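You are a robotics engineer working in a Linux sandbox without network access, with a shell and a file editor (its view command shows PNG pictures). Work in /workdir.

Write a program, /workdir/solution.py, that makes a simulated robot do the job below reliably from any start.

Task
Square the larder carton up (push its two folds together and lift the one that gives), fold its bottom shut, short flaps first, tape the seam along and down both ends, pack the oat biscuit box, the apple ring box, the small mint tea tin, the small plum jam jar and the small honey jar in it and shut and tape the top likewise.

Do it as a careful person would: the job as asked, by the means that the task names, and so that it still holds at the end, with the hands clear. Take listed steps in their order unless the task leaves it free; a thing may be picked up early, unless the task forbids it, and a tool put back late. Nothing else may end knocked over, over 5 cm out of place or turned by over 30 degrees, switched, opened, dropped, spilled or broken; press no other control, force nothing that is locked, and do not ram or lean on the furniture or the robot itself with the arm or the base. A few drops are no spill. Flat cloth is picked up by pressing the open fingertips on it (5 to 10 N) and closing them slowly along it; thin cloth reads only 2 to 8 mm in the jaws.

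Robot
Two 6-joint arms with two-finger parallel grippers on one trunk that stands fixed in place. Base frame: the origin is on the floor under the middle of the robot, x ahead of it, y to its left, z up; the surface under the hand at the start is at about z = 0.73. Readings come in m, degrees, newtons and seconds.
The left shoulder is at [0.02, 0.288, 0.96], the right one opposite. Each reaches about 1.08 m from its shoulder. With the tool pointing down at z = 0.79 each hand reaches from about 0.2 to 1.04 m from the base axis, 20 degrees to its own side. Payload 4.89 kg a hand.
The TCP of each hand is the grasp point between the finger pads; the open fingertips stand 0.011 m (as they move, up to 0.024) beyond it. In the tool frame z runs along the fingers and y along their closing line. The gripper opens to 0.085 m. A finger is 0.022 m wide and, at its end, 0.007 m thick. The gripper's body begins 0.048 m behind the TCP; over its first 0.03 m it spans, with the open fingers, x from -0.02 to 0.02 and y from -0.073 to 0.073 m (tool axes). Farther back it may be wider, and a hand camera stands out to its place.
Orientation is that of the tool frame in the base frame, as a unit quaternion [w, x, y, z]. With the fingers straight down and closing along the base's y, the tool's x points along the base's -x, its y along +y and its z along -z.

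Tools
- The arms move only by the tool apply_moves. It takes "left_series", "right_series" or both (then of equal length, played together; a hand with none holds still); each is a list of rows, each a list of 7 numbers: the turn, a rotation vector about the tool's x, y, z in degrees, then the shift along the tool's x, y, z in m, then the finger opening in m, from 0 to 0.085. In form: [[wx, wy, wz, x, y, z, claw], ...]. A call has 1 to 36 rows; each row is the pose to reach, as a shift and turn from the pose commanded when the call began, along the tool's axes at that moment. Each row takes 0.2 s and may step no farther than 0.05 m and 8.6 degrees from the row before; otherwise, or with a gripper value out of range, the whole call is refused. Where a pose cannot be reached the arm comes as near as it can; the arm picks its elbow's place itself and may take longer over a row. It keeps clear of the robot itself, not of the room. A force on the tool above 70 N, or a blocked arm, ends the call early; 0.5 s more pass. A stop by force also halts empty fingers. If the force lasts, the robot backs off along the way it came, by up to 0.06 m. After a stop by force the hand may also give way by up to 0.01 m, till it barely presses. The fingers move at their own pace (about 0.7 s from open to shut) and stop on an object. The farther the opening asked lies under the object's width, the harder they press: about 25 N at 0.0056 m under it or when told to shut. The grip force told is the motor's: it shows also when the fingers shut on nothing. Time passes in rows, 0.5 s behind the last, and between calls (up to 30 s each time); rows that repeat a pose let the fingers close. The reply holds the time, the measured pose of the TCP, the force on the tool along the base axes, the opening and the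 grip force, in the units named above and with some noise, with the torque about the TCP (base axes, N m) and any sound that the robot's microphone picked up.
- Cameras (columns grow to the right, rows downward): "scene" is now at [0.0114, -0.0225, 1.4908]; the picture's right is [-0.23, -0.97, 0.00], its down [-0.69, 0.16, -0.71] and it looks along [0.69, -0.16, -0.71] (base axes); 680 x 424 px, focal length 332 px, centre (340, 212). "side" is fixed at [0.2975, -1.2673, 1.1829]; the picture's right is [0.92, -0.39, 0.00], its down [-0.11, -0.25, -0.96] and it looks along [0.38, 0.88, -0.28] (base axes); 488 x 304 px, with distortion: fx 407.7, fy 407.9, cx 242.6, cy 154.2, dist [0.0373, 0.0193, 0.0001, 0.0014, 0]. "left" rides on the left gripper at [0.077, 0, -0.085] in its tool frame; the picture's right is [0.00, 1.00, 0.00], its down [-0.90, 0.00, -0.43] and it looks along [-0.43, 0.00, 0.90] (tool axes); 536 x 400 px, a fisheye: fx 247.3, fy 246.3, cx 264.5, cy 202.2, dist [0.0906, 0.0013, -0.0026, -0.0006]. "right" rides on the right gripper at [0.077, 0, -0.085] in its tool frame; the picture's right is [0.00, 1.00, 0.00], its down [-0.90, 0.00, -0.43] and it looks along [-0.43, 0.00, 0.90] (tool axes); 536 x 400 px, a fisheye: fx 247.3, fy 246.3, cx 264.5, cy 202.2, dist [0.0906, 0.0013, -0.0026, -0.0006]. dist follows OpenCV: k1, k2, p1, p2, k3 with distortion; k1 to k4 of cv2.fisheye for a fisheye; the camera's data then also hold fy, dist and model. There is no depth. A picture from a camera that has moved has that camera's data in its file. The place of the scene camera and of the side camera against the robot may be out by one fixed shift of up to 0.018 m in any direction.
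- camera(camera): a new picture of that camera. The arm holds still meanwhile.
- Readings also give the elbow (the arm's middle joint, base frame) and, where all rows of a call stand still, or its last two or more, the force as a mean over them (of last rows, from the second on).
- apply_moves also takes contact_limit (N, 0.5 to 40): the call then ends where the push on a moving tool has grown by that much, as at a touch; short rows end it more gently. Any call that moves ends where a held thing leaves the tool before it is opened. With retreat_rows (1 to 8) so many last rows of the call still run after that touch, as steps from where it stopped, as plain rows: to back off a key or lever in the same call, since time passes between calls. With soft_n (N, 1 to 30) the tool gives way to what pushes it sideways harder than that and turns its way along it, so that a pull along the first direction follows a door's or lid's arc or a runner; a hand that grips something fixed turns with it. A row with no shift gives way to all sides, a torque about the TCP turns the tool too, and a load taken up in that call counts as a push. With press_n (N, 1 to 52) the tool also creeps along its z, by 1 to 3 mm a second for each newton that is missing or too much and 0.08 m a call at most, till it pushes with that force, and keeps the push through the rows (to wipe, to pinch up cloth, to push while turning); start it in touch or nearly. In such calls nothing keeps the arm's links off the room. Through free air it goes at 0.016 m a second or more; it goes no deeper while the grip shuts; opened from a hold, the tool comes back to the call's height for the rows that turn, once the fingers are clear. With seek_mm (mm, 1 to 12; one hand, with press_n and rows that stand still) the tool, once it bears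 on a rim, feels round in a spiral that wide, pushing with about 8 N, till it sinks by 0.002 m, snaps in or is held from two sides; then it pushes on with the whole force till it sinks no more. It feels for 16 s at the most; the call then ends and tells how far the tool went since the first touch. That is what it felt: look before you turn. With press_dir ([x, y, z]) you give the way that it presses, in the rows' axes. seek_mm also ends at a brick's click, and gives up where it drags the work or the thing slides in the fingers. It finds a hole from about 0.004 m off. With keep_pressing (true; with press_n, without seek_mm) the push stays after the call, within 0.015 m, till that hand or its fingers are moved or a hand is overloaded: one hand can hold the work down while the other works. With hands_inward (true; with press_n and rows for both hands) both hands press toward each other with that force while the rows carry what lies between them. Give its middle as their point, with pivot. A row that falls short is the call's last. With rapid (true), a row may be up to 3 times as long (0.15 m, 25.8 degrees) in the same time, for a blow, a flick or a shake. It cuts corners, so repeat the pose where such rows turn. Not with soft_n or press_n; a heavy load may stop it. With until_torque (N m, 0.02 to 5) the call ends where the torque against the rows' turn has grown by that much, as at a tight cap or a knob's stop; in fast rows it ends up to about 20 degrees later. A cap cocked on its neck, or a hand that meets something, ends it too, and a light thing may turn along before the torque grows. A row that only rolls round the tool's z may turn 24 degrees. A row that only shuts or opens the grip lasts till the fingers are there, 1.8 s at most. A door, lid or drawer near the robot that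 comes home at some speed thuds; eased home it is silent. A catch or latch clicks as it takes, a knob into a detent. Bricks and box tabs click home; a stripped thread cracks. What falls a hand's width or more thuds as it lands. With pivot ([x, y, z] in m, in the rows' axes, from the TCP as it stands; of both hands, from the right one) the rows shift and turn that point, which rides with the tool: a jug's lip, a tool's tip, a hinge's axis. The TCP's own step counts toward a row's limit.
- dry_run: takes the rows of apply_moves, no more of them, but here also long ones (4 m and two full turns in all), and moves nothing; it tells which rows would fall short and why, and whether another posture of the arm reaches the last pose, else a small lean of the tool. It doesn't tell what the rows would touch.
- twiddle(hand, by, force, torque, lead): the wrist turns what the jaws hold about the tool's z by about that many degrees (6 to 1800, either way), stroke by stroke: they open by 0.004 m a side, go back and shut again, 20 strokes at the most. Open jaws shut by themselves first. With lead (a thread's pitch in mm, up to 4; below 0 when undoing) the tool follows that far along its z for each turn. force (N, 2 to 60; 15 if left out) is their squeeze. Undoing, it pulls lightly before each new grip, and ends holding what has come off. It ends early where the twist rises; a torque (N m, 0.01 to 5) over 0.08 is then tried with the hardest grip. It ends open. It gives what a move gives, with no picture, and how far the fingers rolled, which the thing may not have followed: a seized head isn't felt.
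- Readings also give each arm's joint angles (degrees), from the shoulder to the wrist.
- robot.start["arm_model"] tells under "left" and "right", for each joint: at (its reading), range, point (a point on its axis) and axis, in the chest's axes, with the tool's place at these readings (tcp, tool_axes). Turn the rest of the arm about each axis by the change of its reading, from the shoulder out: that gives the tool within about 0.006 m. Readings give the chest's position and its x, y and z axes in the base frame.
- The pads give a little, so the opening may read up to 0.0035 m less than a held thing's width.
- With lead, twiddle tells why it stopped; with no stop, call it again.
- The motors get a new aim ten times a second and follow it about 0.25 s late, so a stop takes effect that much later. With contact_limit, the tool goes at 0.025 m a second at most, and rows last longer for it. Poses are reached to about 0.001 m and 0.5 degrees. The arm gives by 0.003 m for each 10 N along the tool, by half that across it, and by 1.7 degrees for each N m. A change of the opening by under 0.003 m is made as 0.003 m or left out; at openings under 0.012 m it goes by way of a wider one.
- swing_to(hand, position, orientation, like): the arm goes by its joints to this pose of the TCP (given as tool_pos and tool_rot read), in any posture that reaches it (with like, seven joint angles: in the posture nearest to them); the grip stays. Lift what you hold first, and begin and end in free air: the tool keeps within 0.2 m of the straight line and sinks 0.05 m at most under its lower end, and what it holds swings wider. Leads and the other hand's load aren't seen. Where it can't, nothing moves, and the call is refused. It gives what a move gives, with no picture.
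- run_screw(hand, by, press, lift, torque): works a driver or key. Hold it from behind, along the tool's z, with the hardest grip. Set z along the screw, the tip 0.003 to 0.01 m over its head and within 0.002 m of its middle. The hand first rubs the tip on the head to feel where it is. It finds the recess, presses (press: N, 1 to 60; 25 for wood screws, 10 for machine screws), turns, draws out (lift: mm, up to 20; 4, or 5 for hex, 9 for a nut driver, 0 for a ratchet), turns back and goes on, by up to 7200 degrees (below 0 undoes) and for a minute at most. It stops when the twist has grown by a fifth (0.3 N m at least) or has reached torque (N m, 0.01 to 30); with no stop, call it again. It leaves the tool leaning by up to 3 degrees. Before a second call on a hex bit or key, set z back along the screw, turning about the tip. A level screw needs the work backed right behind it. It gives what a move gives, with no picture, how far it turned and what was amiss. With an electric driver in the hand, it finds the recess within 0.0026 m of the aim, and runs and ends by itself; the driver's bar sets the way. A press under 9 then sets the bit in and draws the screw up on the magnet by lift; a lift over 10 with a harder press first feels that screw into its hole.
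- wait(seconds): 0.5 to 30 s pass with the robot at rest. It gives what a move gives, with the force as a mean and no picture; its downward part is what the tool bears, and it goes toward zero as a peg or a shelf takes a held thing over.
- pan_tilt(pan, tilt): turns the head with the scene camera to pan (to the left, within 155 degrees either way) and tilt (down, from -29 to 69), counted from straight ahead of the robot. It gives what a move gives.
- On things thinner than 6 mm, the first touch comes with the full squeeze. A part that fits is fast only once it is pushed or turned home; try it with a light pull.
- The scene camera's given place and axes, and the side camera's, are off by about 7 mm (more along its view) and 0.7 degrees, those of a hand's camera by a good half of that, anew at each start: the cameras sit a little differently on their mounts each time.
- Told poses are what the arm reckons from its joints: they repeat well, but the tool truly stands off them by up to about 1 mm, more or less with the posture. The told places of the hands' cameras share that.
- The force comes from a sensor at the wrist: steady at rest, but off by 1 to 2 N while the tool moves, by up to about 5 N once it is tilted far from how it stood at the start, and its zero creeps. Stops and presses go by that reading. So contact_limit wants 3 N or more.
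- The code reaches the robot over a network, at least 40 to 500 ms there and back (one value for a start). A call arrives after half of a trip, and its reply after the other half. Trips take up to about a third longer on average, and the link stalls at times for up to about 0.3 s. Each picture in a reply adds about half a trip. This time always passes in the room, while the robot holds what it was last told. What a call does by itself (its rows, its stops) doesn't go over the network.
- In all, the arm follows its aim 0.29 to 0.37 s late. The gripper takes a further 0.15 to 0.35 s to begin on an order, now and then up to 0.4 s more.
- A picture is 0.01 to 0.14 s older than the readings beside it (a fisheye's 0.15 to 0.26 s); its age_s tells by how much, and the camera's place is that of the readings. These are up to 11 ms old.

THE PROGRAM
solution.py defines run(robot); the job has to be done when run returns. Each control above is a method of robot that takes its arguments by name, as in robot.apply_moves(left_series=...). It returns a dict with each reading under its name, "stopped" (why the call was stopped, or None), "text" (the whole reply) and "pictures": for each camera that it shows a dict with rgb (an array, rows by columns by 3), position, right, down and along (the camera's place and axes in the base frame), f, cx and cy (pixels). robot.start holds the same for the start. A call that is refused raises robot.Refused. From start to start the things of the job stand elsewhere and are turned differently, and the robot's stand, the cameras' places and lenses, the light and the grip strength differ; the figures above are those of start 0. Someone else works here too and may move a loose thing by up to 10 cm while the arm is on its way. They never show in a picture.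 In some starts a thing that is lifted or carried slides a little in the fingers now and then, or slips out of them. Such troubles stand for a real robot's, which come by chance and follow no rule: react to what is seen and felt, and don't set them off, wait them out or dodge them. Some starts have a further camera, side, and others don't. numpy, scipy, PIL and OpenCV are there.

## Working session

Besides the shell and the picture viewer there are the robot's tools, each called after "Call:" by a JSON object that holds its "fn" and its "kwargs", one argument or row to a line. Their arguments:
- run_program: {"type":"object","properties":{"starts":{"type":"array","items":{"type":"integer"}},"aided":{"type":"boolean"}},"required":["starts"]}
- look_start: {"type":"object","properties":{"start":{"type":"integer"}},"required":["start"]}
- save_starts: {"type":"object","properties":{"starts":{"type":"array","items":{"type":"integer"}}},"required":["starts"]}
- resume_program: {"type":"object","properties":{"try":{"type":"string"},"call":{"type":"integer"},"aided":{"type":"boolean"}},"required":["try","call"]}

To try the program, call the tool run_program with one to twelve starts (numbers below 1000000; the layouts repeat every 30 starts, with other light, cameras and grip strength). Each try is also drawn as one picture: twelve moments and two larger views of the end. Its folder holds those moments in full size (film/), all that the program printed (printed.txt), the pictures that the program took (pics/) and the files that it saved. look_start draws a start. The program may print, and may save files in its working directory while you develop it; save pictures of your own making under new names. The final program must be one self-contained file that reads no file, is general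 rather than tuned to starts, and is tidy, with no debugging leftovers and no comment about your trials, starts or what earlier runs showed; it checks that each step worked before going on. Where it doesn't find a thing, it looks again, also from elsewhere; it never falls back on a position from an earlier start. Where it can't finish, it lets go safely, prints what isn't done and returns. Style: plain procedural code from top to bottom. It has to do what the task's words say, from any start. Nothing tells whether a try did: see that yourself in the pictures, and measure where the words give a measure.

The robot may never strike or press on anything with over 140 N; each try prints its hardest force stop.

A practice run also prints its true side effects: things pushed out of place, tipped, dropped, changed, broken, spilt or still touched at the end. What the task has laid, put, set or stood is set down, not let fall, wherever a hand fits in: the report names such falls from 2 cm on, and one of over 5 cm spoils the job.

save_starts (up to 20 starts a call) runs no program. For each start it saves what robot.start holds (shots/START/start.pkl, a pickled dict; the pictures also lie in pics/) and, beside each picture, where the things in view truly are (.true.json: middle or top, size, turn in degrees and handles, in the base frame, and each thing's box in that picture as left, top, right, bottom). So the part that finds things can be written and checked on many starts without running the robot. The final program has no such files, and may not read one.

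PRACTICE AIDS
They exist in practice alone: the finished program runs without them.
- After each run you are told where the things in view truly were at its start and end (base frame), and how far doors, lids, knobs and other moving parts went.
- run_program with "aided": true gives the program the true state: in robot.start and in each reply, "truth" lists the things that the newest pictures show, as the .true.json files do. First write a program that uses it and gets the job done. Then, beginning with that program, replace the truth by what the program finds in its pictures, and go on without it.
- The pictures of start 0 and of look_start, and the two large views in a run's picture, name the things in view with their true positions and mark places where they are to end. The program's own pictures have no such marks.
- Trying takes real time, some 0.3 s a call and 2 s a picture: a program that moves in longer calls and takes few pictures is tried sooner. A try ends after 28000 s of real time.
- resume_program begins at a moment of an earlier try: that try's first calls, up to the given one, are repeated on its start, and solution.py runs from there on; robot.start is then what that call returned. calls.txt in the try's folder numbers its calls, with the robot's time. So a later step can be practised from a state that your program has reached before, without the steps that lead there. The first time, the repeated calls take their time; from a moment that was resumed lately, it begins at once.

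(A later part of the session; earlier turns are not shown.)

```bash
cd /workdir && sed -n 540,1050p final.py
```

```text
def scene_views():
    """Pictures from the head with the arms out of the way: as it stands, then turned aside."""
    park('left', 'right')
    yield snap('scene')
    for pan in (-35, 10, -15):
        STATE['robot'].pan_tilt(pan=pan, tilt=45)
        yield snap('scene')


def find_on_table(name, body, yaw, turn, ahead=0.8, least=0.55):
    for view in scene_views():
        poses = [search(view, body, [ahead, y, yaw], 0.3, turn, 0.012) for y in (-0.6, -0.1)]
        pose, score = max(poses, key=lambda found: found[1])
        if score > least:
            return pose
    raise Failed(f'the {name} is not to be seen')


def fit_carton(view, shape, angles):
    fit = np.append(search(view, shape(*angles), STATE['carton'], 0.12, 24, 0.008)[0], angles)
    for gap in (10, 5, 2):
        fit = polish(lambda v: agreement(view, shape(*v[3:]), v, gap, 60) - 1e-5 * np.sum((v[3:] - angles) ** 2),
                     fit, gap * A([8e-4, 8e-4, 0.3] + [1] * len(angles)))
    return agreement(view, shape(*fit[3:]), fit), fit


def find_carton(shape, *states):
    """Look for the carton near where it last was. Each state is a guess at its shape's angles. Gives pose and angles."""
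    states = states or [()]
    corners = corners_of(shape(*states[0]))
    top = corners[:, 2].max()
    for swivel in (35, -80, 150):
        middle = placed((corners.min(0) + corners.max(0)) * [0.5, 0.5, 0], STATE['carton'], TABLE + top)
        view = look('right', middle, 0.34 - 0.45 * top, swivel)
        score, fit = max((fit_carton(view, shape, angles) for angles in states), key=lambda found: found[0])
        if score > 0.55:
            moved = np.linalg.norm(fit[:2] - STATE['carton'][:2])
            STATE['carton'] = fit[:3]
            if moved < 0.05:
                return fit[:3], fit[3:]
    raise Failed('the carton is not as expected')


def calibrate():
    """Find how the right camera sits on its mount from three views of the flat carton."""
    for _ in range(3):
        guess = find_on_table('flat carton', FLAT_CARTON, -90, 90)
        STATE['mount']['right'] = np.zeros(6)
        views = [look('right', placed([0.074, 0, 0], guess), height, swivel) for swivel, height in ((175, 0.38), (-80, 0.36), (35, 0.31))]
        singly = [search(view, FLAT_CARTON, guess, 0.04, 6, 0.008) for view in views]
        fit = np.append(np.mean([pose for pose, _ in singly], 0), np.zeros(6))

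        def together(v, gap):
            return [agreement(remounted(view, v[3:]), FLAT_CARTON, v[:3], gap) for view in views]
        for gap in (8, 4, 2):
            fit = polish(lambda v: sum(together(v, gap)), fit, gap * A([7e-4, 7e-4, 0.2] + [7e-4] * 3 + [0.13] * 3))
        if all(score > max(0.35, 0.85 * alone) for score, (_, alone) in zip(together(fit, 3), singly)) and np.abs(fit[3:6]).max() < 0.02:
            STATE['carton'], STATE['mount']['right'] = fit[:3], fit[3:]
            STATE['scene shift'] = STATE['scene shift'] + np.append(fit[:2] - guess[:2], 0)
            return
    raise Failed('the views of the flat carton do not agree')


def hull_of(mask, share):
    """The convex hull of a mask's patches, without those smaller than this share of the largest."""
    _, labels, sizes, _ = cv2.connectedComponentsWithStats(mask.astype(np.uint8))
    large = (labels > 0) & (sizes[labels, 4] >= share * sizes[1:, 4].max(initial=0))
    return cv2.fillConvexPoly(np.zeros(mask.shape, np.uint8), cv2.convexHull(cv2.findNonZero(large.astype(np.uint8))), 1) > 0 if large.any() else large


def table_map(view):
    """Points on the table's plane, and which of them are table top, bare table, leaflet and red goods."""
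    grid = box(np.arange(0.3, 1.3, 0.01), np.arange(-0.9, 0.7, 0.01), [TABLE]).reshape(100, 160, 3)
    bare, white = (sample(view, layer, grid) > 0.5 for layer in ('table', 'white'))
    top = hull_of(cv2.erode(bare.astype(np.uint8), np.ones((2, 2))), 0.06)
    red = (sample(view, 'red', grid + UP * 0.06) > 0.5) & top
    return {'grid': grid, 'top': top, 'bare': bare & top, 'leaflet': hull_of(white & top, 1), 'red': red}


def distance_to(mask, points):
    """How far these points are from the marked part of the table's map."""
    distances = cv2.distanceTransform((~mask).astype(np.uint8), cv2.DIST_L2, 5) * 0.01
    cells = np.clip(np.round((points[..., :2] - [0.3, -0.9]) / 0.01), 0, A(mask.shape) - 1).astype(int)
    return distances[cells[..., 0], cells[..., 1]]


def choose_work_place(table, flat):
    """A pose for the standing carton: on the table, clear of other things, near both arms. Far out, it is turned to shorten the right arm's way."""
    local = (table['grid'] - [*flat[:2], 0]) @ rot(UP, flat[2])
    carton = (np.abs(local[..., 0] - 0.074) < 0.21) & (np.abs(local[..., 1]) < 0.15) & table['top']
    spots = table['grid'][table['bare'] | carton]
    foot = spots[:, None] + placed(box([-0.115, 0, 0.115], [-0.08, 0, 0.08], [0]), [0, 0, -45], 0)
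    tall = spots[:, None] + placed([[0.26, 0.03, 0], [0.115, 0.14, 0], [-0.115, 0.14, 0]], [0, 0, -45], 0)
    free = distance_to(table['top'] & ~table['bare'] & ~carton, foot)
    overhang = distance_to(table['top'], foot) - distance_to(~table['top'], foot)
    stretch = np.linalg.norm(spots[:, None, :2] - BASE['left'][:2], axis=2)
    lacks = [(4, overhang + 0.02), (6, overhang), (12, 0.02 - distance_to(table['leaflet'], tall)), (4, 0.07 - free), (1.2, 0.15 - free),
             (4, spots[:, :1] - 0.84), (8, spots[:, :1] - 0.89), (2, stretch - 1.02), (8, stretch - 1.1)]
    cost = np.linalg.norm(spots[:, :2] - [0.66, -0.17], axis=1) + sum(weight * np.maximum(0, lack).max(1) for weight, lack in lacks)
    spot = spots[cost.argmin(), :2]
    return np.append(spot, np.interp(spot[0], [0.83, 0.88], [-45, -50]))


# ---------------------------------------------------------------- squaring, standing, turning over

def square_up():
    """Stop the left fold, push the right one, lift it, and bend the walls past upright."""
    pose = find_carton(lambda: FLAT_CARTON)[0]
    ex, ey = axes_of(pose)
    folds = {'left': placed([-0.111, -0.025, 0], pose), 'right': placed([0.259, -0.025, 0], pose)}
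    inward = {'left': ex, 'right': -ex}
    leans = {}

    def finger(hand, point, tilt):
        side = np.dot(inward[hand], ex)
        axes = rot(ex, leans[hand]) @ rot(ey, -side * tilt) @ frame(-UP, -ey)
        return tip_at(point, axes, 0, (0.011 * min(1, leans[hand] / 5), -0.007 * side))

    def trial(hand, lean):
        leans[hand] = lean
        if hand == 'left':
            return [finger(hand, folds[hand] + 0.02 * ex + 0.02 * UP, 10)]
        return [finger(hand, folds[hand] + 0.015 * ex + 0.02 * UP, 20), finger(hand, folds[hand] - 0.03 * ex + 0.14 * UP, -3)]

    def touch_down(hand, tilt):
        """Feel for the table beside a fold. Gives how high the hand is held up."""
        travel(hand, finger(hand, folds[hand] - 0.009 * inward[hand] + 0.1 * UP, tilt), 0.95)
        nudge(hand, -0.075 * UP)
        if not nudge(hand, -0.035 * UP, step=0.002, touch=4):
            raise Failed('the table is not felt beside the carton')
        return STATE[hand][0][2] - finger(hand, folds[hand], tilt)[0][2]

    for hand, tilt, gap, highest in (('right', 20, 0.004, 0.0065), ('left', 10, 0.0005, 0.005)):
        first_in_reach(hand, range(0, 40, 3), lambda lean: trial(hand, lean))
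        if touch_down(hand, tilt) > highest + STATE['shoves'].count(hand) * 0.003:
            park(*(other for other in BASE if other != hand))
            touch_down(hand, -4)
            move(hand, shifted(STATE[hand], 0.002 * UP), shifted(STATE[hand], 0.002 * UP + 0.04 * inward[hand]), step=0.004)
            nudge(hand, 0.02 * UP - 0.01 * inward[hand])
            STATE['shoves'].append(hand)
            raise Failed('the carton had to be pushed clear of its neighbours first')
        nudge(hand, gap * UP)
    nudge('left', 0.009 * ex, step=0.004)
    unloaded = force('right')
    touched = nudge('right', -0.035 * ex, step=0.002, touch=6)
    stop = folds['left'] + STATE['left'][0] - finger('left', folds['left'], 10)[0]
    fold = folds['right'] + STATE['right'][0] - finger('right', folds['right'], 20)[0]
    if not touched or abs(np.dot(fold - stop, ex) - 0.364) > 0.01:
        raise Failed('the folds are not felt')

    def along(angle):
        return cos(angle) * ex + sin(angle) * UP

    def both(angle, squeeze):
        tilt = np.interp(angle, [35, 85], [10, 39])
        slide = np.interp(angle, [15, 72], [0, 0.07]) * ex
        share = np.interp(angle, [20, 60], [0.5, 0])
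        hinge = fold - 2 * HALF_Y * along(2) + slide
        return {'left': finger('left', stop + slide + share * squeeze * ex + 0.014 * (sin(tilt) - sin(10)) * UP, tilt),
                'right': finger('right', hinge + (2 * HALF_Y - (1 - share) * squeeze) * along(angle), np.interp(angle, [20, 75], [20, -8]))}

    angle, squeeze = 2, 0.024
    play([both(angle, squeeze)], step=0.003, hold=2)
    for goal, wanted in ((2, STATE['push']), (14, STATE['push']), (26, 14), (48, 12), (70, 14), (92, 16), (104, 12), (118, 6)):
        felt = np.dot(force('right') - unloaded, along(angle))
        if angle >= 26 and felt < 2:
            STATE['push'] += 6
            raise Failed('the fold did not come up')
        eased = squeeze + (wanted - felt) * np.interp(goal, [20, 70], [0.00085, 0.0005])
        way = [both(*pair) for pair in zip(np.linspace(angle, goal, 8)[1:], np.linspace(squeeze, eased, 8)[1:])]
        play(way if goal <= 92 else [{'right': row['right']} for row in way], step=0.006, hold=2)
        angle, squeeze = goal, eased
        if goal == 92:
            move('left', shifted(STATE['left'], 0.012 * (UP - ex)), shifted(STATE['left'], 0.1 * UP - 0.03 * ex))
            park('left')
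    nudge('right', 0.045 * along(220), step=0.002, touch=8)
    move('right', *[both(angle, 0)['right'] for angle in np.linspace(132, 66, 12)], step=0.008)
    nudge('right', 0.03 * ex + 0.05 * UP)
    STATE['carton'] = np.append(pose[:2] + 0.055 * ex[:2], pose[2])
    if find_carton(lying_carton, [88])[1][0] < 55:
        raise Failed('the carton does not stay open')


def set_carton_down():
    felt = nudge('right', -0.05 * UP, step=0.002, touch=4)
    STATE['put down'] = {}
    set_jaws('right', 0.03)
    nudge('right', 0.07 * UP)
    return felt


def stand_up(end):
    """Pinch the upper flap that points at the robot, let the carton hang from it, and set it down."""
    pose, (angle,) = find_carton(partial(lying_carton, shut=end == 'top'), [88])
    ey = axes_of(pose)[1]
    middle = A([HALF_Y * cos(angle), 0, HALF_Y + CARD])
    corners = corners_of(lying_carton(angle, end == 'top')) - middle
    pinch = A([HALF_Y * cos(angle), 0.03 - LONG_CREASE - FLAP, HALF_Y + CARD / 2])
    start = placed(middle + pinch, pose)
    offset = rot(X, -90) @ pinch
    centre = start - rot(UP, pose[2]) @ offset

    def aims(choice):
        dip, side, final = choice

        def hanging(share, yaw, over, gap):
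            turn = rot(UP, yaw) @ rot(X, -90 * share)
            height = TABLE + gap - ((corners - pinch) @ turn.T)[:, 2].min()
            return A([*over[:2], height]), turn @ rot(X, -dip * (1 - share)) @ frame(Y, side * X), 0.0
        ready = start, hanging(0, pose[2], start, 0)[1], 0.05
        goal = placed(offset, [*STATE['work'][:2], final])
        return [shifted(ready, 0.03 * UP - 0.075 * ey), shifted(ready, -0.06 * ey), ready,
                *[hanging(share, pose[2], start, 0.04) for share in np.linspace(0, 1, 16)],
                *[hanging(1, yaw, centre + rot(UP, yaw) @ offset, 0.04) for yaw in np.linspace(pose[2], final, 20)],
                hanging(1, final, goal, 0.04), hanging(1, final, goal, 0.01)]

    way = aims(first_in_reach('right', product(range(10, 34, 2), (1, -1), STATE['work'][2] - A([180, 0])), aims))
    travel('right', way[0])
    move('right', *way[:2], step=0.015)
    if move('right', way[2], step=0.005, touch=6) or not 0.0018 < set_jaws('right', 0) < 0.025:
        set_jaws('right', 0.05)
        move('right', way[1], step=0.015)
        raise Failed('the flap is not in the jaws')
    STATE['put down'] = {'right': set_carton_down}
    move('right', *way[3:], step=0.02, hold=1)
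    STATE['carton'] = STATE['work']
    if not set_carton_down():
        raise Failed('the carton was not felt to stand')
    find_carton(partial(standing_carton, end), [0])


def tip_over():
    """Clamp the end walls between both hands and lay the carton down, its open end toward the right arm."""
    shut = standing_carton('bottom', 0, 90, 90, 90, 90)
    pose = find_carton(lambda: shut)[0]
    ex, ey = axes_of(pose)
    pivot = A([0, -0.02, MIDDLE['bottom'] - TABLE])
    corners = corners_of(shut) - pivot

    def clamp(share, gap, lift, choice):
        tilt, ahead, lean = choice
        height = lift - (corners @ rot(X, -90 * share).T)[:, 2].min()
        centre = placed([0, np.interp(share, [0, 1], [pivot[1], ahead]), height], pose)
        turning = rot(ex, 55 - 90 * share) @ frame(cos(50) * ex - sin(50) * UP, -UP)
        still = rot(ex, lean) @ frame(-sin(tilt) * ex - cos(tilt) * UP, ex)
        return {'left': tip_at(centre - (HALF_X + CARD + gap) * ex, turning, 0.05, (-0.011, 0)),
                'right': tip_at(centre + (HALF_X + CARD + gap) * ex, still, 0, (-0.011, 0))}

    choice = first_in_reach('right', product((28, 26, 24), (0.036, 0.01, -0.02), range(0, 85, 5)),
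                            lambda c: [clamp(share, gap, 0.02, c)['right'] for share, gap in ((0, 0.018), (0.4, 0), (1, 0.012))])
    for hand in ('right', 'left'):
        travel(hand, clamp(0, 0.018, 0.02, choice)[hand])
    play([clamp(0, 0.01, 0, choice)], step=0.01, hold=2)
    unloaded = {hand: force(hand) for hand in BASE}

    def squeeze():
        return np.dot(force('right') - unloaded['right'] - force('left') + unloaded['left'], ex) / 2

    for gap in (-0.004, -0.006, -0.008):
        play([clamp(0, gap, 0, choice)], step=0.002, hold=2)
        if squeeze() > 6:
            break
    else:
        raise Failed('the end walls are not felt')
    play([clamp(share, gap, 0.012, choice) for share in np.linspace(0, 1, 24)], step=0.008, hold=1)
    play([clamp(1, gap, 0, choice), clamp(1, 0.004, 0, choice)], step=0.002)
    play([clamp(1, 0.012, 0.02, choice)], step=0.01)
    park('left')
    STATE['carton'] = np.append(pose[:2] + choice[1] * ey[:2], pose[2])
    find_carton(partial(lying_carton, shut=True), [88])


# ---------------------------------------------------------------- folding the flaps

def expect_push(hand, unloaded, low, high, what):
    push = (force(hand) - unloaded)[2]
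    if not low < push < high:
        raise Failed(f'{what}: the push is {push:.0f} N')


def press_down(unloaded, wanted, what):
    """Shift the left hand, which rests on the carton, until it pushes down about that hard. Gives the shift."""
    start = STATE['left'][0]
    for _ in range(4):
        push = (force('left') - unloaded)[2]
        if abs(push - wanted) < 0.2 * wanted:
            return STATE['left'][0] - start
        nudge('left', np.clip(0.0005 * (push - wanted), -0.003, 0.003) * UP, step=0.003, hold=2)
    raise Failed(f'{what}: the push is {push:.0f} N')


def fold_short_flaps(pose, end):
    """Push both in together and well past flat, so that they stay more than half shut."""
    ex, ey = axes_of(pose)

    def on_face(hand, angle, gap, lean, tilt):
        side, tilt = (1, 0) if hand == 'right' else (-1, tilt)
        axes = rot(ex, lean) @ rot(ey, side * tilt) @ frame(-UP, side * ex)
        along, normal = cos(angle) * UP - side * sin(angle) * ex, sin(angle) * UP + side * cos(angle) * ex
        crease = placed([side * HALF_X, 0.09 * sin(lean), SHORT_CREASE], pose, MIDDLE[end])
        radius = 0.052 if hand == 'right' else np.interp(angle, [45, 90], [0.046, 0.054])
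        return tip_at(crease + radius * along + (CARD + gap + np.abs(normal @ axes[:, :2]) @ [0.011, 0.007]) * normal, axes)

    lean = first_in_reach('right', range(0, 36, 3), lambda a: [shifted(on_face('right', 0, 0.025, a, 0), 0.04 * UP)])
    tilt = first_in_reach('left', (40, 46, 52), lambda a: [on_face('left', angle, 0, lean, a) for angle in (0, 90, 121)])
    for hand in ('right', 'left'):
        travel(hand, on_face(hand, 0, 0.025, lean, tilt), MIDDLE[end] + 0.17)
    play([{hand: on_face(hand, angle, -0.002, lean, tilt) for hand in BASE} for angle in np.linspace(0, 121 if end == 'bottom' else 115, 24)], step=0.006, hold=12)
    play([{hand: on_face(hand, angle, 0, lean, tilt) for hand in BASE} for angle in np.linspace(110, 50, 7)], step=0.012)
    play([{hand: shifted(STATE[hand], 0.08 * UP) for hand in BASE}], step=0.02)
    park('left')


def fold_long_flap(pose, end, side, start, half_way):
    """Press on the edge of a long flap, which keeps the carton from sliding, and draw it shut."""
    ex, ey = axes_of(pose)

    def on_edge(angle, lean, up=0.0):
        push = min(16, 5.3 / max(sin(angle), 0.01))
        inward = np.interp(angle, [30, 50, 90], [FLAP, FLAP, FLAP - 0.006]) * sin(angle) - CARD / 2 * cos(angle) - 0.003 * cos(angle) ** 2
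        height = FLAP * cos(angle) + CARD * sin(angle) - 0.00036 * push
        point = placed([-0.085, side * (HALF_Y - inward), LONG_CREASE + height + up], pose, MIDDLE[end])
        return tip_at(point, frame(sin(lean) * ex - cos(lean) * UP, -ey), 0, (0, 0.007))

    lean = first_in_reach('left', range(35, 60, 4), lambda a: [on_edge(0, a, 0.02), on_edge(90, a)])
    if np.linalg.norm(STATE['left'][0] - on_edge(start, lean)[0]) > 0.2:
        travel('left', shifted(on_edge(start, lean, 0.03), -0.04 * ex))
    move('left', on_edge(start, lean, 0.02), step=0.02, hold=1)
    unloaded = force('left')
    move('left', on_edge(start, lean, 0.008), on_edge(start, lean), step=0.003, hold=2)
    sunk = press_down(unloaded, 14, 'edge of a long flap')[2] if start < 15 else 0
    move('left', *[on_edge(angle, lean, sunk * cos(angle)) for angle in np.linspace(start, 52, 18)], step=0.004, hold=2)
    expect_push('left', unloaded, 2, 25, 'long flap half shut')
    half_way()
    move('left', *[on_edge(angle, lean, sunk * cos(angle)) for angle in np.linspace(52, 91, 12)], step=0.005, hold=8)
    expect_push('left', unloaded, 2, 30, 'long flap shut')
    move('left', *[on_edge(angle, lean) for angle in np.linspace(90, 45, 6)], on_edge(45, lean, 0.05), step=0.012)


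def fold_long_flaps(pose, end, far, near, left, right):
    """The right hand keeps both short flaps down until the left has a long flap over them."""
    ex, ey = axes_of(pose)
    if left < 38:
        keeper = tip_at(placed([FLAP * (sin(near) - sin(far)) / 2, -0.03, LONG_CREASE - 0.008], pose, MIDDLE[end]), frame(-UP, -ey), OPEN)
        travel('right', shifted(keeper, 0.1 * UP), MIDDLE[end] + 0.2)
        unloaded = force('right')
        move('right', keeper, step=0.012, hold=2, touch=20)
        expect_push('right', unloaded, -3, 15, 'short flaps held')
        away = shifted(keeper, 0.11 * UP - 0.005 * ey), shifted(keeper, 0.14 * UP + 0.05 * ex - 0.1 * ey)
        fold_long_flap(pose, end, 1, left, partial(move, 'right', *away, step=0.02))
    else:
        park('right')
    if right < 38:
        fold_long_flap(pose, end, -1, right, lambda: None)
    park('left')


def fold_flaps(end):
    """Look how far the flaps are, and fold whichever are next until all lie in."""
    states = (0, 0, 0, 0, 0), (0, 66, 66, 0, 0), (0, 80, 80, 40, 0), (0, 86, 86, 46, 46)
    for _ in range(5):
        pose, (_, far, near, left, right) = find_carton(partial(standing_carton, end), *states)
        if min(far, near) < 50:
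            fold_short_flaps(pose, end)
        elif min(left, right) < 38:
            fold_long_flaps(pose, end, far, near, left, right)
        else:
            return
    raise Failed('the flaps do not stay folded')


# ---------------------------------------------------------------- taping

def tool_in_gun(slant):
    return frame([sin(slant), 0, -cos(slant)], X)


def find_gun(body=GUN):
    guess = STATE['gun']
    for swivel in (20, -80, 150, 35):
        view = look('right', placed([0, 0, corners_of(body)[:, 2].max()], guess), 0.266, swivel)
        pose, score = search(view, body, guess, 0.12, 180, 0.006)
        if score > 0.55 and np.linalg.norm(pose[:2] - guess[:2]) < 0.05:
            STATE['gun'] = pose
            return pose
        guess = pose if score > 0.55 else find_on_table('tape gun', body, 0, 180, 0.86, 0.55 if body is GUN else 0.35)
    raise Failed('the tape gun is not to be seen')


def gun_lift(pose, slant, grip, pulls):
    """The nearest place to this pose where the arm can tip the gun up on its nose and lift it, and the aims for that.

    The nose is drawn toward the table's edge only as far as the reach needs.
    """
    home = level(BASE['right'] - placed(grip, pose))

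    def way(place, draw):
        start, aims = placed(grip, place), []
        for angle in np.linspace(0, GUN_TIP, 21):
            gun = rot(UP, place[2]) @ rot(Y, angle)
            aims.append((start - (gun @ (GUN_NOSE - grip))[2] * UP + home * draw * (angle / GUN_TIP) ** 1.5, gun @ tool_in_gun(slant), 0.0))
        away = aims[-1][0] - placed([0, 0, 0], STATE['carton'])
        return aims + [shifted(aims[-1], 0.03 * UP + 0.015 * home + max(0, 0.3 - np.hypot(*away[:2])) * level(away))]

    for pull, twist in sorted(product(pulls, range(-16, 17, 4)), key=lambda change: change[0] / 0.03 + abs(change[1]) / 16):
        place = pose + [*pull * home[:2], twist]
        for draw in np.arange(-0.08, 0.25, 0.02):
            aims = way(place, draw)
            if reaches('right', *aims):
                return place, aims
    raise Failed('the tape gun\'s place is out of reach')


def swivel_between(first, second):
    return np.degrees(np.arctan2(second[1, 1], second[0, 1]) - np.arctan2(first[1, 1], first[0, 1])) % 360


def swivel_to(axes):
    """Turn the right hand about the upright to about these axes, the way round that its wrist allows."""
    position, now, opening = STATE['right']
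    ahead = swivel_between(now, axes)

    def way(angle):
        return [(position, rot(UP, part) @ now, opening) for part in np.linspace(0, angle, 30)]
    move('right', *way(first_in_reach('right', sorted((ahead, ahead - 360), key=abs), way)))


def backed(aim):
    return shifted(aim, 0.02 * UP - 0.065 * aim[1][:, 2])


def grip_gun(point, axes, width=0.021):
    grasp = point, axes, width + 0.029
    travel('right', backed(grasp), 0.95)
    if move('right', shifted(grasp, -0.04 * grasp[1][:, 2]), grasp, step=0.005, hold=2, touch=10):
        raise Failed('the fingers met something on the way to the tape gun')
    found = set_jaws('right', 0)
    if abs(found - width) > 0.006:
        set_jaws('right', grasp[2])
        raise Failed('the tape gun is not in the jaws')
    STATE['put down'] = {'right': partial(release_gun, grasp[2])}


def release_gun(opening=0.05):
    STATE['put down'] = {}
    set_jaws('right', opening)
    move('right', backed(STATE['right']), step=0.02)


def lay_gun_flat(near):
    """Pinch the raised nose of a gun that stands on its rim, draw it near and tip it over, knob up."""
    pose = find_gun(GUN_ON_RIM)
    pose[2] %= 360
    nose, edge = on_rim(ROLLER), -0.025 * Y
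    ranked = []
    for pitch, camera, yaw in product(range(25, 140, 10), (Y, -Y), (pose[2], 160, 180, 200)):
        fingers = -cos(pitch) * X - sin(pitch) * UP
        goal = placed(0.1 * Y, [*near, yaw], yaw)
        stations = [(passed, np.eye(3)) for passed in np.linspace(pose, goal, 12)] + [(goal, rot(X, tilt)) for tilt in range(10, 56, 5)]
        aims = [(placed(edge + tilt @ (nose - edge), passed), rot(UP, passed[2]) @ tilt @ frame(fingers, np.cross(fingers, camera)), 0.0)
                for passed, tilt in stations]
        before, after = backed(aims[0]), backed(aims[-1])
        if reaches('right', before, *aims, after):
            gap = min(room('right', (*aim[:2], OPEN), None) for aim in (before, *aims[1:], after))
            ranked.append((min(gap, 0.02) - 1e-4 * abs(yaw - pose[2]), gap, aims))
    _, gap, aims = max(ranked, key=lambda way: way[0], default=(0, 0, None))
    if gap < 0.003:
        raise Failed('the tape gun stands out of reach')
    grip_gun(*aims[0][:2], 0.055)
    move('right', *aims, step=0.008, turn=3, hold=2)
    release_gun(OPEN)
    STATE['gun'] = np.append(near, 180)


def draw_gun_near(pose, near):
    """Pinch the knob in the middle of the gun's roll, and slide the gun by it."""
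    knob, shift = placed(GUN_KNOB, pose), np.append(near - pose[:2], 0)
    out = level(knob - BASE['right'])

    def way(choice):
        lean, bearing = choice
        axes = frame(sin(lean) * rot(UP, bearing) @ out - cos(lean) * UP, UP)
        return [(tip_at(point, axes, 0.026, (-0.011, 0))[0], axes, 0.044) for point in (knob + 0.015 * UP, knob, knob + shift)]
    travel('right', way(first_in_reach('right', product(range(30, 66, 5), (0, 15, -15)), way))[0], 0.95)
    nudge('right', -0.022 * UP, step=0.002, touch=4)
    nudge('right', 0.001 * UP)
    if set_jaws('right', 0) > 0.015:
        nudge('right', shift, step=0.01, hold=2)
        STATE['gun'] = pose + shift
    release_gun()


def slide_gun_back():
    """Draw a fallen gun near, turn it as it first lay and slide it to its place, with a new grip where the reach ends."""
    place = gun_lift(STATE['gun place'], GUN_SLANT, GUN_GRIP, (0.01, 0.02, 0.03))[0]
    out = place[:2] - BASE['right'][:2]
    near = place[:2] - max(0, np.linalg.norm(out) - 0.85) * unit(out)

    def way(poses, slant):
        grip, tool = GUN_GRIP + [0.0005 * min(slant, 0), 0, 0.007], tool_in_gun(slant) @ rot(UP, 180 * (slant < 0))
        return [(placed(grip, passed, TABLE + GUN_MIDDLE), rot(UP, passed[2]) @ tool, 0.0) for passed in poses]

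    for _ in range(5):
        try:
            pose = find_gun()
        except Failed:
            lay_gun_flat(near)
            continue
        yaw = pose[2] + (place[2] - pose[2] + 180) % 360 - 180
        stops = [pose, [*near, pose[2]], [*near, yaw], [*place[:2], yaw]]
```

```bash
cd /workdir && sed -n 1050,1600p final.py
```

```text
        stops = [pose, [*near, pose[2]], [*near, yaw], [*place[:2], yaw]]
        path = np.vstack([np.linspace(first, last, 12) for first, last in zip(stops, stops[1:])])
        ways = (way(path[:count], slant) for count in (36, 24, 20, 16, 12) for slant in (0, -1, 15, -15, 30, -30, 42, -42))
        aims = next((aims for aims in ways if reaches('right', backed(aims[0]), *aims, backed(aims[-1]))), None)
        if aims is None:
            draw_gun_near(pose, near)
            continue
        grip_gun(*aims[0][:2])
        move('right', *aims, step=0.01, turn=5, hold=2)
        release_gun()
        STATE['gun'] = path[len(aims) - 1]
        if len(aims) == len(path):
            STATE['gun offset'] = STATE.pop('gun place') - place
            return
    raise Failed('the tape gun cannot be brought back to its place')


def take_gun():
    pose = find_gun()
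    way = gun_lift(pose, GUN_SLANT, GUN_GRIP, [0])[1]
    grip_gun(placed(GUN_GRIP, pose, TABLE + GUN_MIDDLE), way[0][1])
    STATE['gun place'] = pose + STATE['gun offset']
    STATE['put down'], STATE['gun grip'] = {'right': return_gun}, (GUN_SLANT, GUN_GRIP)
    move('right', *way, step=0.02, hold=2)


def gun_in_hand():
    """Whether the roll is seen in the hand. From it follow the tool's slant against the gun and the gripped point."""
    view = snap('right')
    position, axes, _ = read_aim('right')

    def roll(v):
        gun = axes @ tool_in_gun(v[0]).T
        return {layer: [position + (parts[0] - GUN_MIDDLE * UP - v[1:]) @ gun.T - TABLE * UP] for layer, parts in GUN.items()}
    fit = np.append(*STATE['gun grip'])
    for gap in (16, 6, 2):
        fit = polish(lambda v: agreement(view, roll(v), np.zeros(3), gap), fit, gap * A([0.2, 4e-4, 2e-4, 4e-4]))
    seen = agreement(view, roll(fit), np.zeros(3)) > 0.5
    if seen:
        STATE['gun grip'] = fit[0], fit[1:]
    return seen


def return_gun():
    gun_in_hand()
    place, way = gun_lift(STATE['gun place'], *STATE['gun grip'], (0, 0.01, 0.02, 0.03))
    (position, axes, _), (now, held, _) = way[-1], STATE['right']
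    move('right', raised('right', (position, held, 0.0), now[2]), (position, rot(UP, swivel_between(axes, held)) @ axes, 0.0), step=0.03)
    swivel_to(axes)
    move('right', *way[::-1], step=0.02, hold=1)
    STATE['gun'], STATE['gun offset'] = place, STATE.pop('gun place') - place
    release_gun()


def hold_flaps(pose, end):
    """Press both long flaps shut with the left hand's fingers, which follow the flaps inward."""
    ex = axes_of(pose)[0]

    def holder(lean, angle, up=0.0):
        point = placed([-0.07, 0, LONG_CREASE + 0.051 * cos(angle) + CARD * sin(angle) + up], pose, MIDDLE[end])
        opening = 2 * (HALF_Y - 0.051 * sin(angle) + CARD * cos(angle))
        return tip_at(point, frame(sin(lean) * ex - cos(lean) * UP, -UP), opening, (0.011, 0))

    lean = first_in_reach('left', range(40, 60, 3), lambda a: [holder(a, 45, 0.045), holder(a, 90)])
    travel('left', holder(lean, 45, 0.045))
    unloaded = force('left')
    move('left', *[holder(lean, angle, -0.004 * (angle - 45) / 45) for angle in range(45, 91, 3)], step=0.01)
    move('left', holder(lean, 90, -0.012), step=0.003, hold=2)
    press_down(unloaded, 18, 'long flaps held')


def hold_beside_seam(pose, end):
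    """Move the left hand off the seam, onto the carton's far edge, leaning out of the gun's way."""
    def holder(choice, up):
        lean, x, bearing = choice
        point = placed([x, 0.062, LONG_CREASE + CARD + up], pose, MIDDLE[end])
        toward = rot(UP, pose[2] - bearing) @ X
        axes = frame(sin(lean) * toward - cos(lean) * UP, np.cross(UP, toward))
        return tip_at(point, axes, 0, (0, -0.007 * np.sign(axes[2, 1])))

    choice = first_in_reach('left', product((48, 56, 64), (-0.055, -0.075, -0.095), range(50, 15, -4)), lambda c: [holder(c, 0.02), holder(c, 0)])
    nudge('left', 0.02 * UP, step=0.005)
    move('left', holder(choice, 0.02), step=0.02, hold=2)
    unloaded = force('left')
    move('left', holder(choice, -0.01), step=0.004, hold=2)
    press_down(unloaded, 20, 'carton held')


def slit(view, pose, end, xs, ys):
    """How strongly the dark line of an untaped seam shows at these places on the carton's top."""
    points = placed(box(xs, ys, [LONG_CREASE + CARD]), pose, MIDDLE[end]).reshape(len(xs), len(ys), 3)
    right, seam, left = (sample(view, 'bright', points + aside * axes_of(pose)[1]) for aside in (-0.004, 0, 0.004))
    return np.nan_to_num(np.clip(np.minimum(left, right) - seam, 0, 1))


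def seam_offset(pose, end, tape_web):
    """How far the seam lies to the side of the gun's tape, as the left hand's camera sees them."""
    view = snap('left')
    shifts = np.arange(-0.024, 0.024, 0.0005)
    dark = slit(view, pose, end, np.arange(-0.1, 0.03, 0.003), shifts).mean(0)
    tape = agreement(view, tape_web, np.zeros(3), 2, shifts=shifts[:, None, None] * axes_of(pose)[1])
    return shifts[dark.argmax()] - shifts[tape.argmax()] if dark.max() > 0.25 and tape.max() > 0.25 else 0


def roller(x, z, facing, lean, push, gap=0.0):
    """The aim that presses the gun's roller on a point of the seam's path. It allows for the give of arm and grip.

    The point lies x along the seam and z over it, on a face turned up from the far end wall by facing.
    """
    (pose, end), (slant, grip) = STATE['taping'], STATE['gun grip']
    ex, ey = axes_of(pose)
    normal, back = cos(facing) * ex + sin(facing) * UP, sin(facing) * ex - cos(facing) * UP
    nose = sin(lean) * ex - cos(lean) * UP
    gun = np.column_stack([nose, np.cross(-ey, nose), -ey])
    lever = gun @ (ROLLER - grip)
    load = push * (normal + 0.25 * back)
    swing = unit(np.cross(ey, lever))
    give = 0.0004 * (load - 4.5 * UP) + 0.0018 * np.dot(load - 1.9 * UP, swing) * swing
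    centre = placed([x, 0, LONG_CREASE + CARD + z], pose, MIDDLE[end]) + (ROLLER_RADIUS + gap) * normal
    return centre + STATE['path shift'] - give - lever, gun @ tool_in_gun(slant), 0.0


def hover(*station):
    STATE['station'] = station
    move('right', roller(*station, 0, 0.012), step=0.015, hold=2)
    STATE['unloaded'] = force('right')


def roll(*stations):
    STATE['station'], STATE['heard'] = stations[-1][:4], ''
    if move('right', *[roller(*station) for station in stations], step=0.004, turn=4, hold=2, touch=20):
        raise Failed('the tape gun is caught on the carton')


def settle(x, z, facing, lean, push):
    """Press the roller on one point, and shift the whole path until the push there is as planned."""
    normal = cos(facing) * axes_of(STATE['taping'][0])[0] + sin(facing) * UP
    give = np.dot(roller(x, z, facing, lean, 0)[0] - roller(x, z, facing, lean, 1)[0], normal)
    for _ in range(5):
        roll((x, z, facing, lean, push))
        excess = np.dot(force('right') - STATE['unloaded'], normal) - push
        STATE['path shift'] = STATE['path shift'] + np.clip(excess * give, -0.005, 0.005) * normal
        if abs(excess) < 2:
            return
    raise Failed('the carton is not felt under the roller')


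def lift_off():
    x, z, facing, lean = STATE['station']
    move('right', roller(x, z, facing, lean, 0, 0.03), step=0.008)
    move('right', roller(x, 0.07, facing, 15, 0, 0.035), step=0.02)


def tab_laid(end, wall):
    """Whether tape has been heard to come off the roll on this end wall."""
    if 'rip' in STATE['heard']:
        STATE['tabs'].add((end, wall))
    return (end, wall) in STATE['tabs']


def lay_strip(pose, end):
    """Roll one strip up the far end wall, along the seam and down the near end wall, and cut it."""
    ex, ey = axes_of(pose)
    edge = HALF_X + CARD
    STATE['path shift'] = STATE['path shift'] - 0.04 * ey
    hover(0.095, 0, 90, 28)
    settle(0.095, 0, 90, 28, 7)
    nudge('right', 0.02 * UP, step=0.01)
    STATE['path shift'] = STATE['path shift'] + 0.04 * ey - 0.001 * UP
    lean = first_in_reach('right', (-20, -10, 0), lambda a: [roller(edge, z, 0, a, 0, 0.02) for z in (0.02, -TAB)])
    move('right', roller(edge, 0.02, 0, lean, 0, 0.015), step=0.02)
    for aside in (0, 0.007, -0.014):
        STATE['path shift'] = STATE['path shift'] + aside * ey
        hover(edge, -TAB, 0, lean)
        settle(edge, -TAB, 0, lean, 5)
        roll((edge, -TAB, 0, lean, 8), (edge, 0.035 - TAB, 0, lean, 8))
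        if tab_laid(end, 'far'):
            break
        nudge('right', 0.02 * ex, step=0.01)
    else:
        raise Failed('the tape does not take')
    roll(*[(edge, 0, facing, lean + (10 - lean) * facing / 90, 7.5) for facing in range(0, 91, 15)])
    for x, lean in ((0.1, 19), (0.07, 30), (0.02, 30)):
        settle(x, 0, 90, lean, 9)
    roll((0.02, 0, 90, 30, 6))
    hold_beside_seam(pose, end)
    for x, lean in ((0.02, 30), (-0.035, 42), (-0.09, 55)):
        settle(x, 0, 90, lean, 8.5)
    roll((-edge, 0, 90, 60, 7.5), (-edge - 0.015, 0, 90, 62, 5))
    STATE['path shift'] = STATE['path shift'] - 0.004 * ex
    roll((-edge, -0.014, 180, 62, 0, 0.004), (-edge, -0.017, 180, 62, 3))
    settle(-edge, -0.017, 180, 62, 6.5)
    roll((-edge, -TAB, 180, 62, 8))
    tab_laid(end, 'near')
    for lean in (50, 42, 34):
        roll((-edge, -TAB, 180, lean, 6))
        if 'snap' in STATE['heard']:
            break


def tape_seam(pose, end):
    STATE['taping'], STATE['path shift'] = (pose, end), np.zeros(3)
    over, hanging, _ = roller(HALF_X, 0, 90, 0, 0, 0.04)
    swivel_to(hanging)
    move('right', raised('right', (STATE['right'][0], hanging, 0.0), over[2]), step=0.02, hold=2)
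    if not gun_in_hand():
        raise Failed('the tape gun is not seen in the hand')
    slant, grip = STATE['gun grip']
    move('right', *[roller(HALF_X, 0, 90, 0, 0, gap) for gap in (0.045, 0.015)], step=0.03, hold=2)
    position, axes, _ = read_aim('right')
    web = [position + (part - grip) @ (axes @ tool_in_gun(slant).T).T - TABLE * UP for part in TAPE_WEB]
    STATE['path shift'] = seam_offset(pose, end, {'tape': web}) * axes_of(pose)[1]
    try:
        lay_strip(pose, end)
    finally:
        if STATE['put down']:
            lift_off()
    nudge('left', 0.03 * UP, step=0.01)


def check_tape(end):
    pose = find_carton(partial(standing_carton, end, 0, 90, 90, 90, 90))[0]
    view = snap('right')
    bare = slit(view, pose, end, np.arange(-0.099, 0.1, 0.002), np.arange(-0.01, 0.01, 0.0005)).reshape(10, 10, -1).mean(1).max()
    band = sample(view, 'orange', placed(box(np.arange(-0.1, 0.1, 0.02), [0, 0.04], [LONG_CREASE + CARD]), pose, MIDDLE[end]))
    if bare > 0.3 or not np.any(band[::2] - band[1::2] > 0.2):
        raise Failed('the seam is not taped all along')
    if (end, 'near') not in STATE['tabs']:
        raise Failed('the tape does not go down the near end')


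def tape(end):
    if 'gun place' in STATE:
        slide_gun_back()
        if (end, 'near') in STATE['tabs']:
            return check_tape(end)
    pose = find_carton(partial(standing_carton, end, 0, 86, 86), (46, 46), (90, 90))[0]
    park('right')
    hold_flaps(pose, end)
    pose = find_carton(partial(standing_carton, end, 0, 90, 90, 90, 90))[0]
    take_gun()
    tape_seam(pose, end)
    return_gun()
    park('left')
    check_tape(end)


# ---------------------------------------------------------------- packing

def over_carton(point):
    return np.all(np.abs((point[:2] - STATE['carton'][:2]) @ rot(UP, STATE['carton'][2])[:2, :2]) < [HALF_X, HALF_Y])


def glance_at_goods(names, spot, swivel):
    """Look down on a spot and note which of these goods show there, outside the carton. Gives the first of them or None."""
    view = look('right', A([*spot[:2], TABLE + 0.06]), 0.26, swivel)
    seen = find_goods(blotted(view, placed(corners_of(standing_carton('top')), STATE['carton'])), names, spot)
    for name, thing in seen.items():
        if thing['score'] > 0.75 or thing['coloured'] and name not in STATE['goods']:
            STATE['goods'][name], STATE['last seen'][name] = thing, thing['pose']
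    return seen.get(names[0])


def look_at_goods(names):
    """Find the first of these goods in the middle of a picture: where it last was, or else in widening rings."""
    last = STATE['last seen'][names[0]]
    rings = [last + radius * rot(UP, angle) @ X for radius in (0.17, 0.36) for angle in range(0, 360, 60)]
    for spot, swivel in [(last, 35), (last, -80)] + [(spot, 35) for spot in rings if distance_to(STATE['table']['top'], spot) < 0.02]:
        for _ in range(2):
            thing = glance_at_goods(names, spot, swivel)
            if thing is None:
                break
            if thing['score'] > (0.62 if thing['coloured'] else 0.75) and apart(thing, {'pose': spot}) < 0.05:
                return thing
            spot = thing['pose']
    raise Failed(f'the {names[0]} is not to be seen')


def room(hand, aim, name):
    """The least gap from the hand and the arm to the table, the carton, the leaflet and the goods but this one."""
    half = aim[2] / 2
    fingers = [box([-0.011, 0, 0.011], [-half - out, half + out], [z]) for out, z in ((0.009, 0.015), (0.009, 0.003), (0.02, -0.014), (0.031, -0.028))]
    own = np.vstack([*fingers, box([-0.018, 0.018], [-0.07, 0.07], [-0.08]), box([-0.058, 0.06, 0.1], [-0.018, 0.018], [-0.088, -0.115])])
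    bends = np.vstack([skeleton(hand, joints_for(hand, *aim[:2]))[0][:-1], aim[0] - 0.135 * aim[1][:, 2]])
    points = np.vstack([aim[0] + own @ aim[1].T, *np.linspace(bends[:-1], bends[1:], 8)])
    gaps = [np.hypot(distance_to(STATE['table']['leaflet'], points), np.maximum(0, points[:, 2] - TABLE - 0.27)),
            np.append([1] * 12, points[12:, 2] - TABLE - BOARD / 2)]
    carton = {'pose': STATE['carton'], 'size': A([2 * HALF_X + 0.016, 2 * HALF_Y + 0.016, 0.18]), 'stand': 0, 'turn': 90}
    for other in [carton] + [other for other in STATE['goods'].values() if other['name'] != name]:
        local = np.abs((points - placed([0, 0, 0], other['pose'])) @ rot(UP, other['pose'][2]))
        if not other['turn']:
            local = np.outer(np.hypot(local[:, 0], local[:, 1]), X) + local * UP
        gaps.append(np.linalg.norm(np.maximum(local - other['size'] * [0.5, 0.5, 1] - other['stand'] * UP, 0), axis=1))
    return np.min(np.min(gaps, axis=0) - np.append(np.zeros(len(own)), [0.056, 0.04, 0.04, 0.04] * 8))


def width_of(thing, yaw):
    return thing['size'][0 if yaw % 180 else 1]


def grasp_of(thing, yaw, lean, tilt=0, slack=0.02):
    """The aim to grip a thing: leaning about the jaws' closing line, tilted across it, the jaws so much wider than it."""
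    ahead = rot(UP, thing['pose'][2] + yaw) @ X
    axes = rot(ahead, tilt) @ frame(-UP, ahead) @ rot(Y, -lean)
    tips = placed([0, 0, thing['stand'] + thing['grip'] - 3e-4 * abs(tilt)], thing['pose'])
    return tip_at(tips, axes, width_of(thing, yaw))[0], axes, min(OPEN, width_of(thing, yaw) + slack)


def grips(hand, thing, least, leans, tilts=(0,), slacks=(0.02, 0.008), by_ends=False):
    """Each grip that is in reach and has the least room asked for, the roomiest and most upright first."""
    yaws = range(0, 360, thing['turn'] * (1 if by_ends and 0.06 < thing['size'][0] < 0.07 else 2) or 15)
    ranked = []
    for grip in product(yaws, leans, tilts, slacks):
        aim = grasp_of(thing, *grip)
        if reaches(hand, aim, shifted(aim, LIFT * UP)):
            gap = room(hand, aim, thing['name'])
            if gap > least:
                awkward = 3e-4 * abs(grip[1]) + 1e-3 * abs(grip[2]) + 1e-5 * abs(joints_for(hand, *aim[:2])[5])
                ranked.append((awkward - min(gap, 0.015) - 2 * grip[3], grip))
    return [grip for _, grip in sorted(ranked)]


def packing_leans(name):
    """Leans about the jaws' closing line that keep the hand's body inside the end flaps."""
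    return (12, 18, 24) if PLACES[name][0] else (-8, -13, -18)


def pick(hand, thing, grip):
    """Grip one of the goods after a last close look, boxes lightly. Gives its foot's place in the tool's axes."""
    name = thing['name']
    STATE['goods'].pop(name, None)
    travel(hand, (*shifted(grasp_of(thing, *grip), LIFT * UP)[:2], OPEN))
    view = snap(hand)
    seen = max((match(view, thing, looks, thing['pose'], 0.028, min(thing['turn'], 8)) for looks in thing['looks']), key=lambda t: t['score'])
    if seen['score'] < 0.5 or apart(seen, thing) > 0.02:
        raise Failed(f'the {name} is no longer where it was')
    thing = seen if hand == 'right' else thing
    grasp = grasp_of(thing, *grip)
    move(hand, shifted(grasp, 0.035 * UP), step=0.02)
    if move(hand, grasp, step=0.005, touch=6):
        STATE['knocks'].append(name)
        raise Failed(f'the fingers met something on the way to the {name}')
    asked = width_of(thing, grip[0]) - (0.005 if 'box' in name else 0.008)
    width = set_jaws(hand, asked)
    if not asked + 0.001 < width < asked + 0.016:
        set_jaws(hand, grasp[2])
        raise Failed(f'the {name} is not in the jaws')
    STATE['put down'] = {hand: partial(set_down, hand, name, grasp)}
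    nudge(hand, LIFT * UP, step=0.015)
    return grasp[1].T @ (placed([0, 0, thing['stand']], thing['pose']) - grasp[0])


def let_go(hand, name):
    STATE['put down'], STATE['last seen'][name] = {}, STATE[hand][0]
    set_jaws(hand, STATE['reply'][hand + '_width'] + 0.008)


def set_down(hand, name, aim):
    """Carry the held thing to this aim, low where the way is free, and let go when it stands."""
    above, near = ((aim[0] + up * UP, aim[1], STATE[hand][2]) for up in (LIFT, 0.03))
    low = [row[hand] for row in rows_along([{hand: above}], 0.02, 6)]
    if reaches(hand, STATE[hand], *low) and all(room(hand, passed, name) > 0.035 for passed in low):
        move(hand, above, near, step=0.025, hold=2)
    else:
        travel(hand, near, max(1.0, STATE[hand][0][2]))
    if not nudge(hand, -0.048 * UP, step=0.002, touch=4):
        raise Failed(f'nothing was felt under the {name}')
    let_go(hand, name)
    nudge(hand, LIFT * UP, step=0.015)


def packing_aim(thing, foot, lean, up):
    """The aim with the thing this high over its place. Low down the hand tips toward the middle, to clear the long flaps."""
    pose = STATE['carton']
    ex = axes_of(pose)[0]
    x, side = PLACES[thing['name']]
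    tilt = np.interp(up, [0.09, 0.17], [thing['aside'] * 600, 0])
    axes = rot(ex, tilt * side) @ frame(-UP, ex if x <= 0 else -ex) @ rot(Y, -lean)
    y = side * (thing['aside'] + thing['grip'] * sin(tilt))
    return placed([x, y, up + thing['size'][1] / 2 * sin(tilt)], pose, FLOOR) - axes @ foot, axes, STATE['right'][2]


def put_in_carton(thing, foot, lean):
    name, aim = thing['name'], partial(packing_aim, thing, foot, lean)
    travel('right', aim(0.19), aim(0.2)[0][2])
    if move('right', *map(aim, (0.17, 0.13, 0.09, 0.012)), step=0.006, touch=6) and STATE['right'][0][2] > aim(0.035)[0][2]:
        raise Failed(f'the {name} met something on the way into the carton')
    nudge('right', 0.003 * (PLACES[name][1] * axes_of(STATE['carton'])[1] + UP))
    touched = nudge('right', -0.033 * UP, step=0.002, touch=4)
    if not touched or STATE['right'][0][2] > aim(0.03)[0][2]:
        raise Failed(f'the floor was not felt under the {name}')
    let_go('right', name)
    nudge('right', 0.025 * UP, step=0.005)
    move('right', *map(aim, (0.045, 0.09, 0.13, 0.17)), step=0.02)


def move_to_bare_table(thing, table, least):
    """Set one of the goods down where the right hand can take it for packing. Tells whether there was a way."""
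    name, pose = thing['name'], thing['pose']
    foot = box([-1, 0, 1], [-1, 1], [0]) * thing['size'] / 2
    spots = table['grid'][::2, ::2].reshape(-1, 3)
    spots = spots[(distance_to(~table['bare'], spots) > 0.035) & (np.linalg.norm(spots - BASE['right'], axis=1) < 0.97)]
    places = A([[*spot[:2], pose[2] + turn] for spot in sorted(spots, key=lambda s: np.linalg.norm(s[:2] - pose[:2])) for turn in (0, 45, -45, 90, -90)])
    free = A([distance_to(~table['bare'], placed(foot, place)).min() for place in places])
    for (margin, tilts), hand in product(((0.027, [0]), (0.015, [0]), (0.015, [-20, 20])), ('left', 'right')):
        for grip, place in product(grips(hand, thing, least, range(-64, 65, 8), tilts, by_ends=True)[:12], places[free > margin][:1000]):
            there = dict(thing, pose=place, stand=0)
            aim = grasp_of(there, *grip[:2])
            if reaches(hand, aim, shifted(aim, LIFT * UP)) and room(hand, aim, name) > 0.012 and all(
                    grips('right', dict(there, pose=place + [0.01, 0.01, error]), 0.004, packing_leans(name), slacks=[0.02]) for error in (-5, 5)):
                pick(hand, thing, grip)
                set_down(hand, name, aim)
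                STATE['goods'][name] = there
                park('left')
                return True
    return False


def make_way(thing, least):
    """Bring a thing within reach or, where others crowd it, move the nearest of them. Tells whether there was a way."""
    table = table_map(next(scene_views()))
    others = [other for other in STATE['goods'].values() if other['name'] != thing['name'] and apart(thing, other) < 0.12]
    return any(move_to_bare_table(other, table, least) for other in [thing] + sorted(others, key=partial(apart, thing)))


def fell_into_carton(name):
    """Whether a thing that was last over the carton is seen in it."""
    if not over_carton(STATE['last seen'][name]):
        return False
    inside = find_goods(look('right', placed([0, 0, 0.06], STATE['carton']), 0.33), PLACES, STATE['carton'])
    return name in inside and over_carton(inside[name]['pose'])


def pack_first(names):
    """Pack the first of these goods. The fingers are given more room after each knock, and little only as a last resort."""
    for _ in range(5):
        thing = look_at_goods(names)
        for least in (0.004 + 0.0015 * len(STATE['knocks']), 0.001):
            for grip in grips('right', thing, least, packing_leans(names[0])):
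                try:
                    return put_in_carton(thing, pick('right', thing, grip), grip[1])
                finally:
                    STATE['last seen'][names[0]] = STATE['right'][0]
            if make_way(thing, least):
                break
    raise Failed(f'the {names[0]} cannot be gripped for packing')


def pack(names):
    find_carton(partial(standing_carton, 'top'))
    if fell_into_carton(names[0]):
        print(f'The {names[0]} fell into the carton and is left as it lies.')
    else:
        pack_first(names)
    STATE['goods'].pop(names[0], None)
    STATE['knocks'] = []


# ---------------------------------------------------------------- the job

def survey():
    calibrate()
    STATE['gun'] = find_on_table('tape gun', GUN, 0, 180)
    STATE['table'] = table = table_map(snap('scene'))
    STATE['work'] = choose_work_place(table, STATE['carton'])
    red = table['grid'][table['red']]
    if not len(red):
        raise Failed('the goods are not to be seen')
    STATE['last seen'] = dict.fromkeys(PLACES, min(red, key=lambda spot: np.linalg.norm(red - spot, axis=1).sum()))


STEPS = [
    ('find the carton, the tape gun and the goods', survey),
    ('square the carton up', square_up),
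    ('stand it bottom up', partial(stand_up, 'bottom')),
    ('fold the bottom shut', partial(fold_flaps, 'bottom')),
    ('tape the bottom', partial(tape, 'bottom')),
    ('tip the carton over', tip_over),
    ('stand it top up', partial(stand_up, 'top')),
    *[('pack the ' + name, partial(pack, list(PLACES)[i:])) for i, name in enumerate(PLACES)],
    ('fold the top shut', partial(fold_flaps, 'top')),
    ('tape the top', partial(tape, 'top')),
    ('take the hands away', partial(park, 'left', 'right')),
]


def begin(robot):
    STATE.update({'robot': robot, 'reply': robot.start, 'put down': {}, 'heard': '', 'tabs': set(), 'push': 43, 'shoves': [], 'knocks': [],
                  'goods': {}, 'gun offset': np.zeros(3), 'scene shift': np.zeros(3), 'mount': {camera: np.zeros(6) for camera in ('scene', *BASE)}})
    for hand in BASE:
        STATE[hand] = (None, None, OPEN)
        STATE[hand] = read_aim(hand)


def worked(name, step):
    try:
        step()
    except (Failed, STATE['robot'].Refused) as trouble:
        print(f'{name}: {trouble}')
        return False
    return True


def lower_and_open(hand):
    nudge(hand, (TABLE - STATE[hand][0][2]) * UP, step=0.005, touch=4)
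    set_jaws(hand, STATE['reply'][hand + '_width'] + 0.015)


def withdraw(hand):
    if force(hand)[2] > 8:
        nudge(hand, 0.015 * UP, step=0.005)
    if STATE[hand][0][2] < CLEAR - 0.05:
        nudge(hand, 0.005 * UP - 0.03 * STATE[hand][1][:, 2], step=0.01)
    park(hand)


def swing_home(hand):
    position, axes, _ = parking(hand)
    STATE['reply'] = STATE['robot'].swing_to(hand=hand, position=position.tolist(), orientation=np.roll(Rotation.from_matrix(axes).as_quat(), 1).tolist(),
                                             like=np.insert(joints_for(hand, position, axes), 2, 0).tolist())
    STATE[hand] = read_aim(hand)


def back_off():
    """After a failure: put down what is held and take the hands away."""
    for hand in BASE:
        for _ in range(2):
            if hand in STATE['put down']:
                worked('put down', STATE['put down'][hand])
        if STATE['put down'].pop(hand, None):
            worked('let go', partial(lower_and_open, hand))
    for hand in BASE:
        if not worked('take the hand away', partial(withdraw, hand)):
            worked('swing the hand away', partial(swing_home, hand))


def run(robot):
    begin(robot)
    for done, (name, step) in enumerate(STEPS):
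        for _ in range(6):
            if worked(name, step):
                break
            back_off()
        else:
            print('Not done:', '; '.join(name for name, _ in STEPS[done:-1]))
            return
    print('The carton is packed and taped shut.')
```

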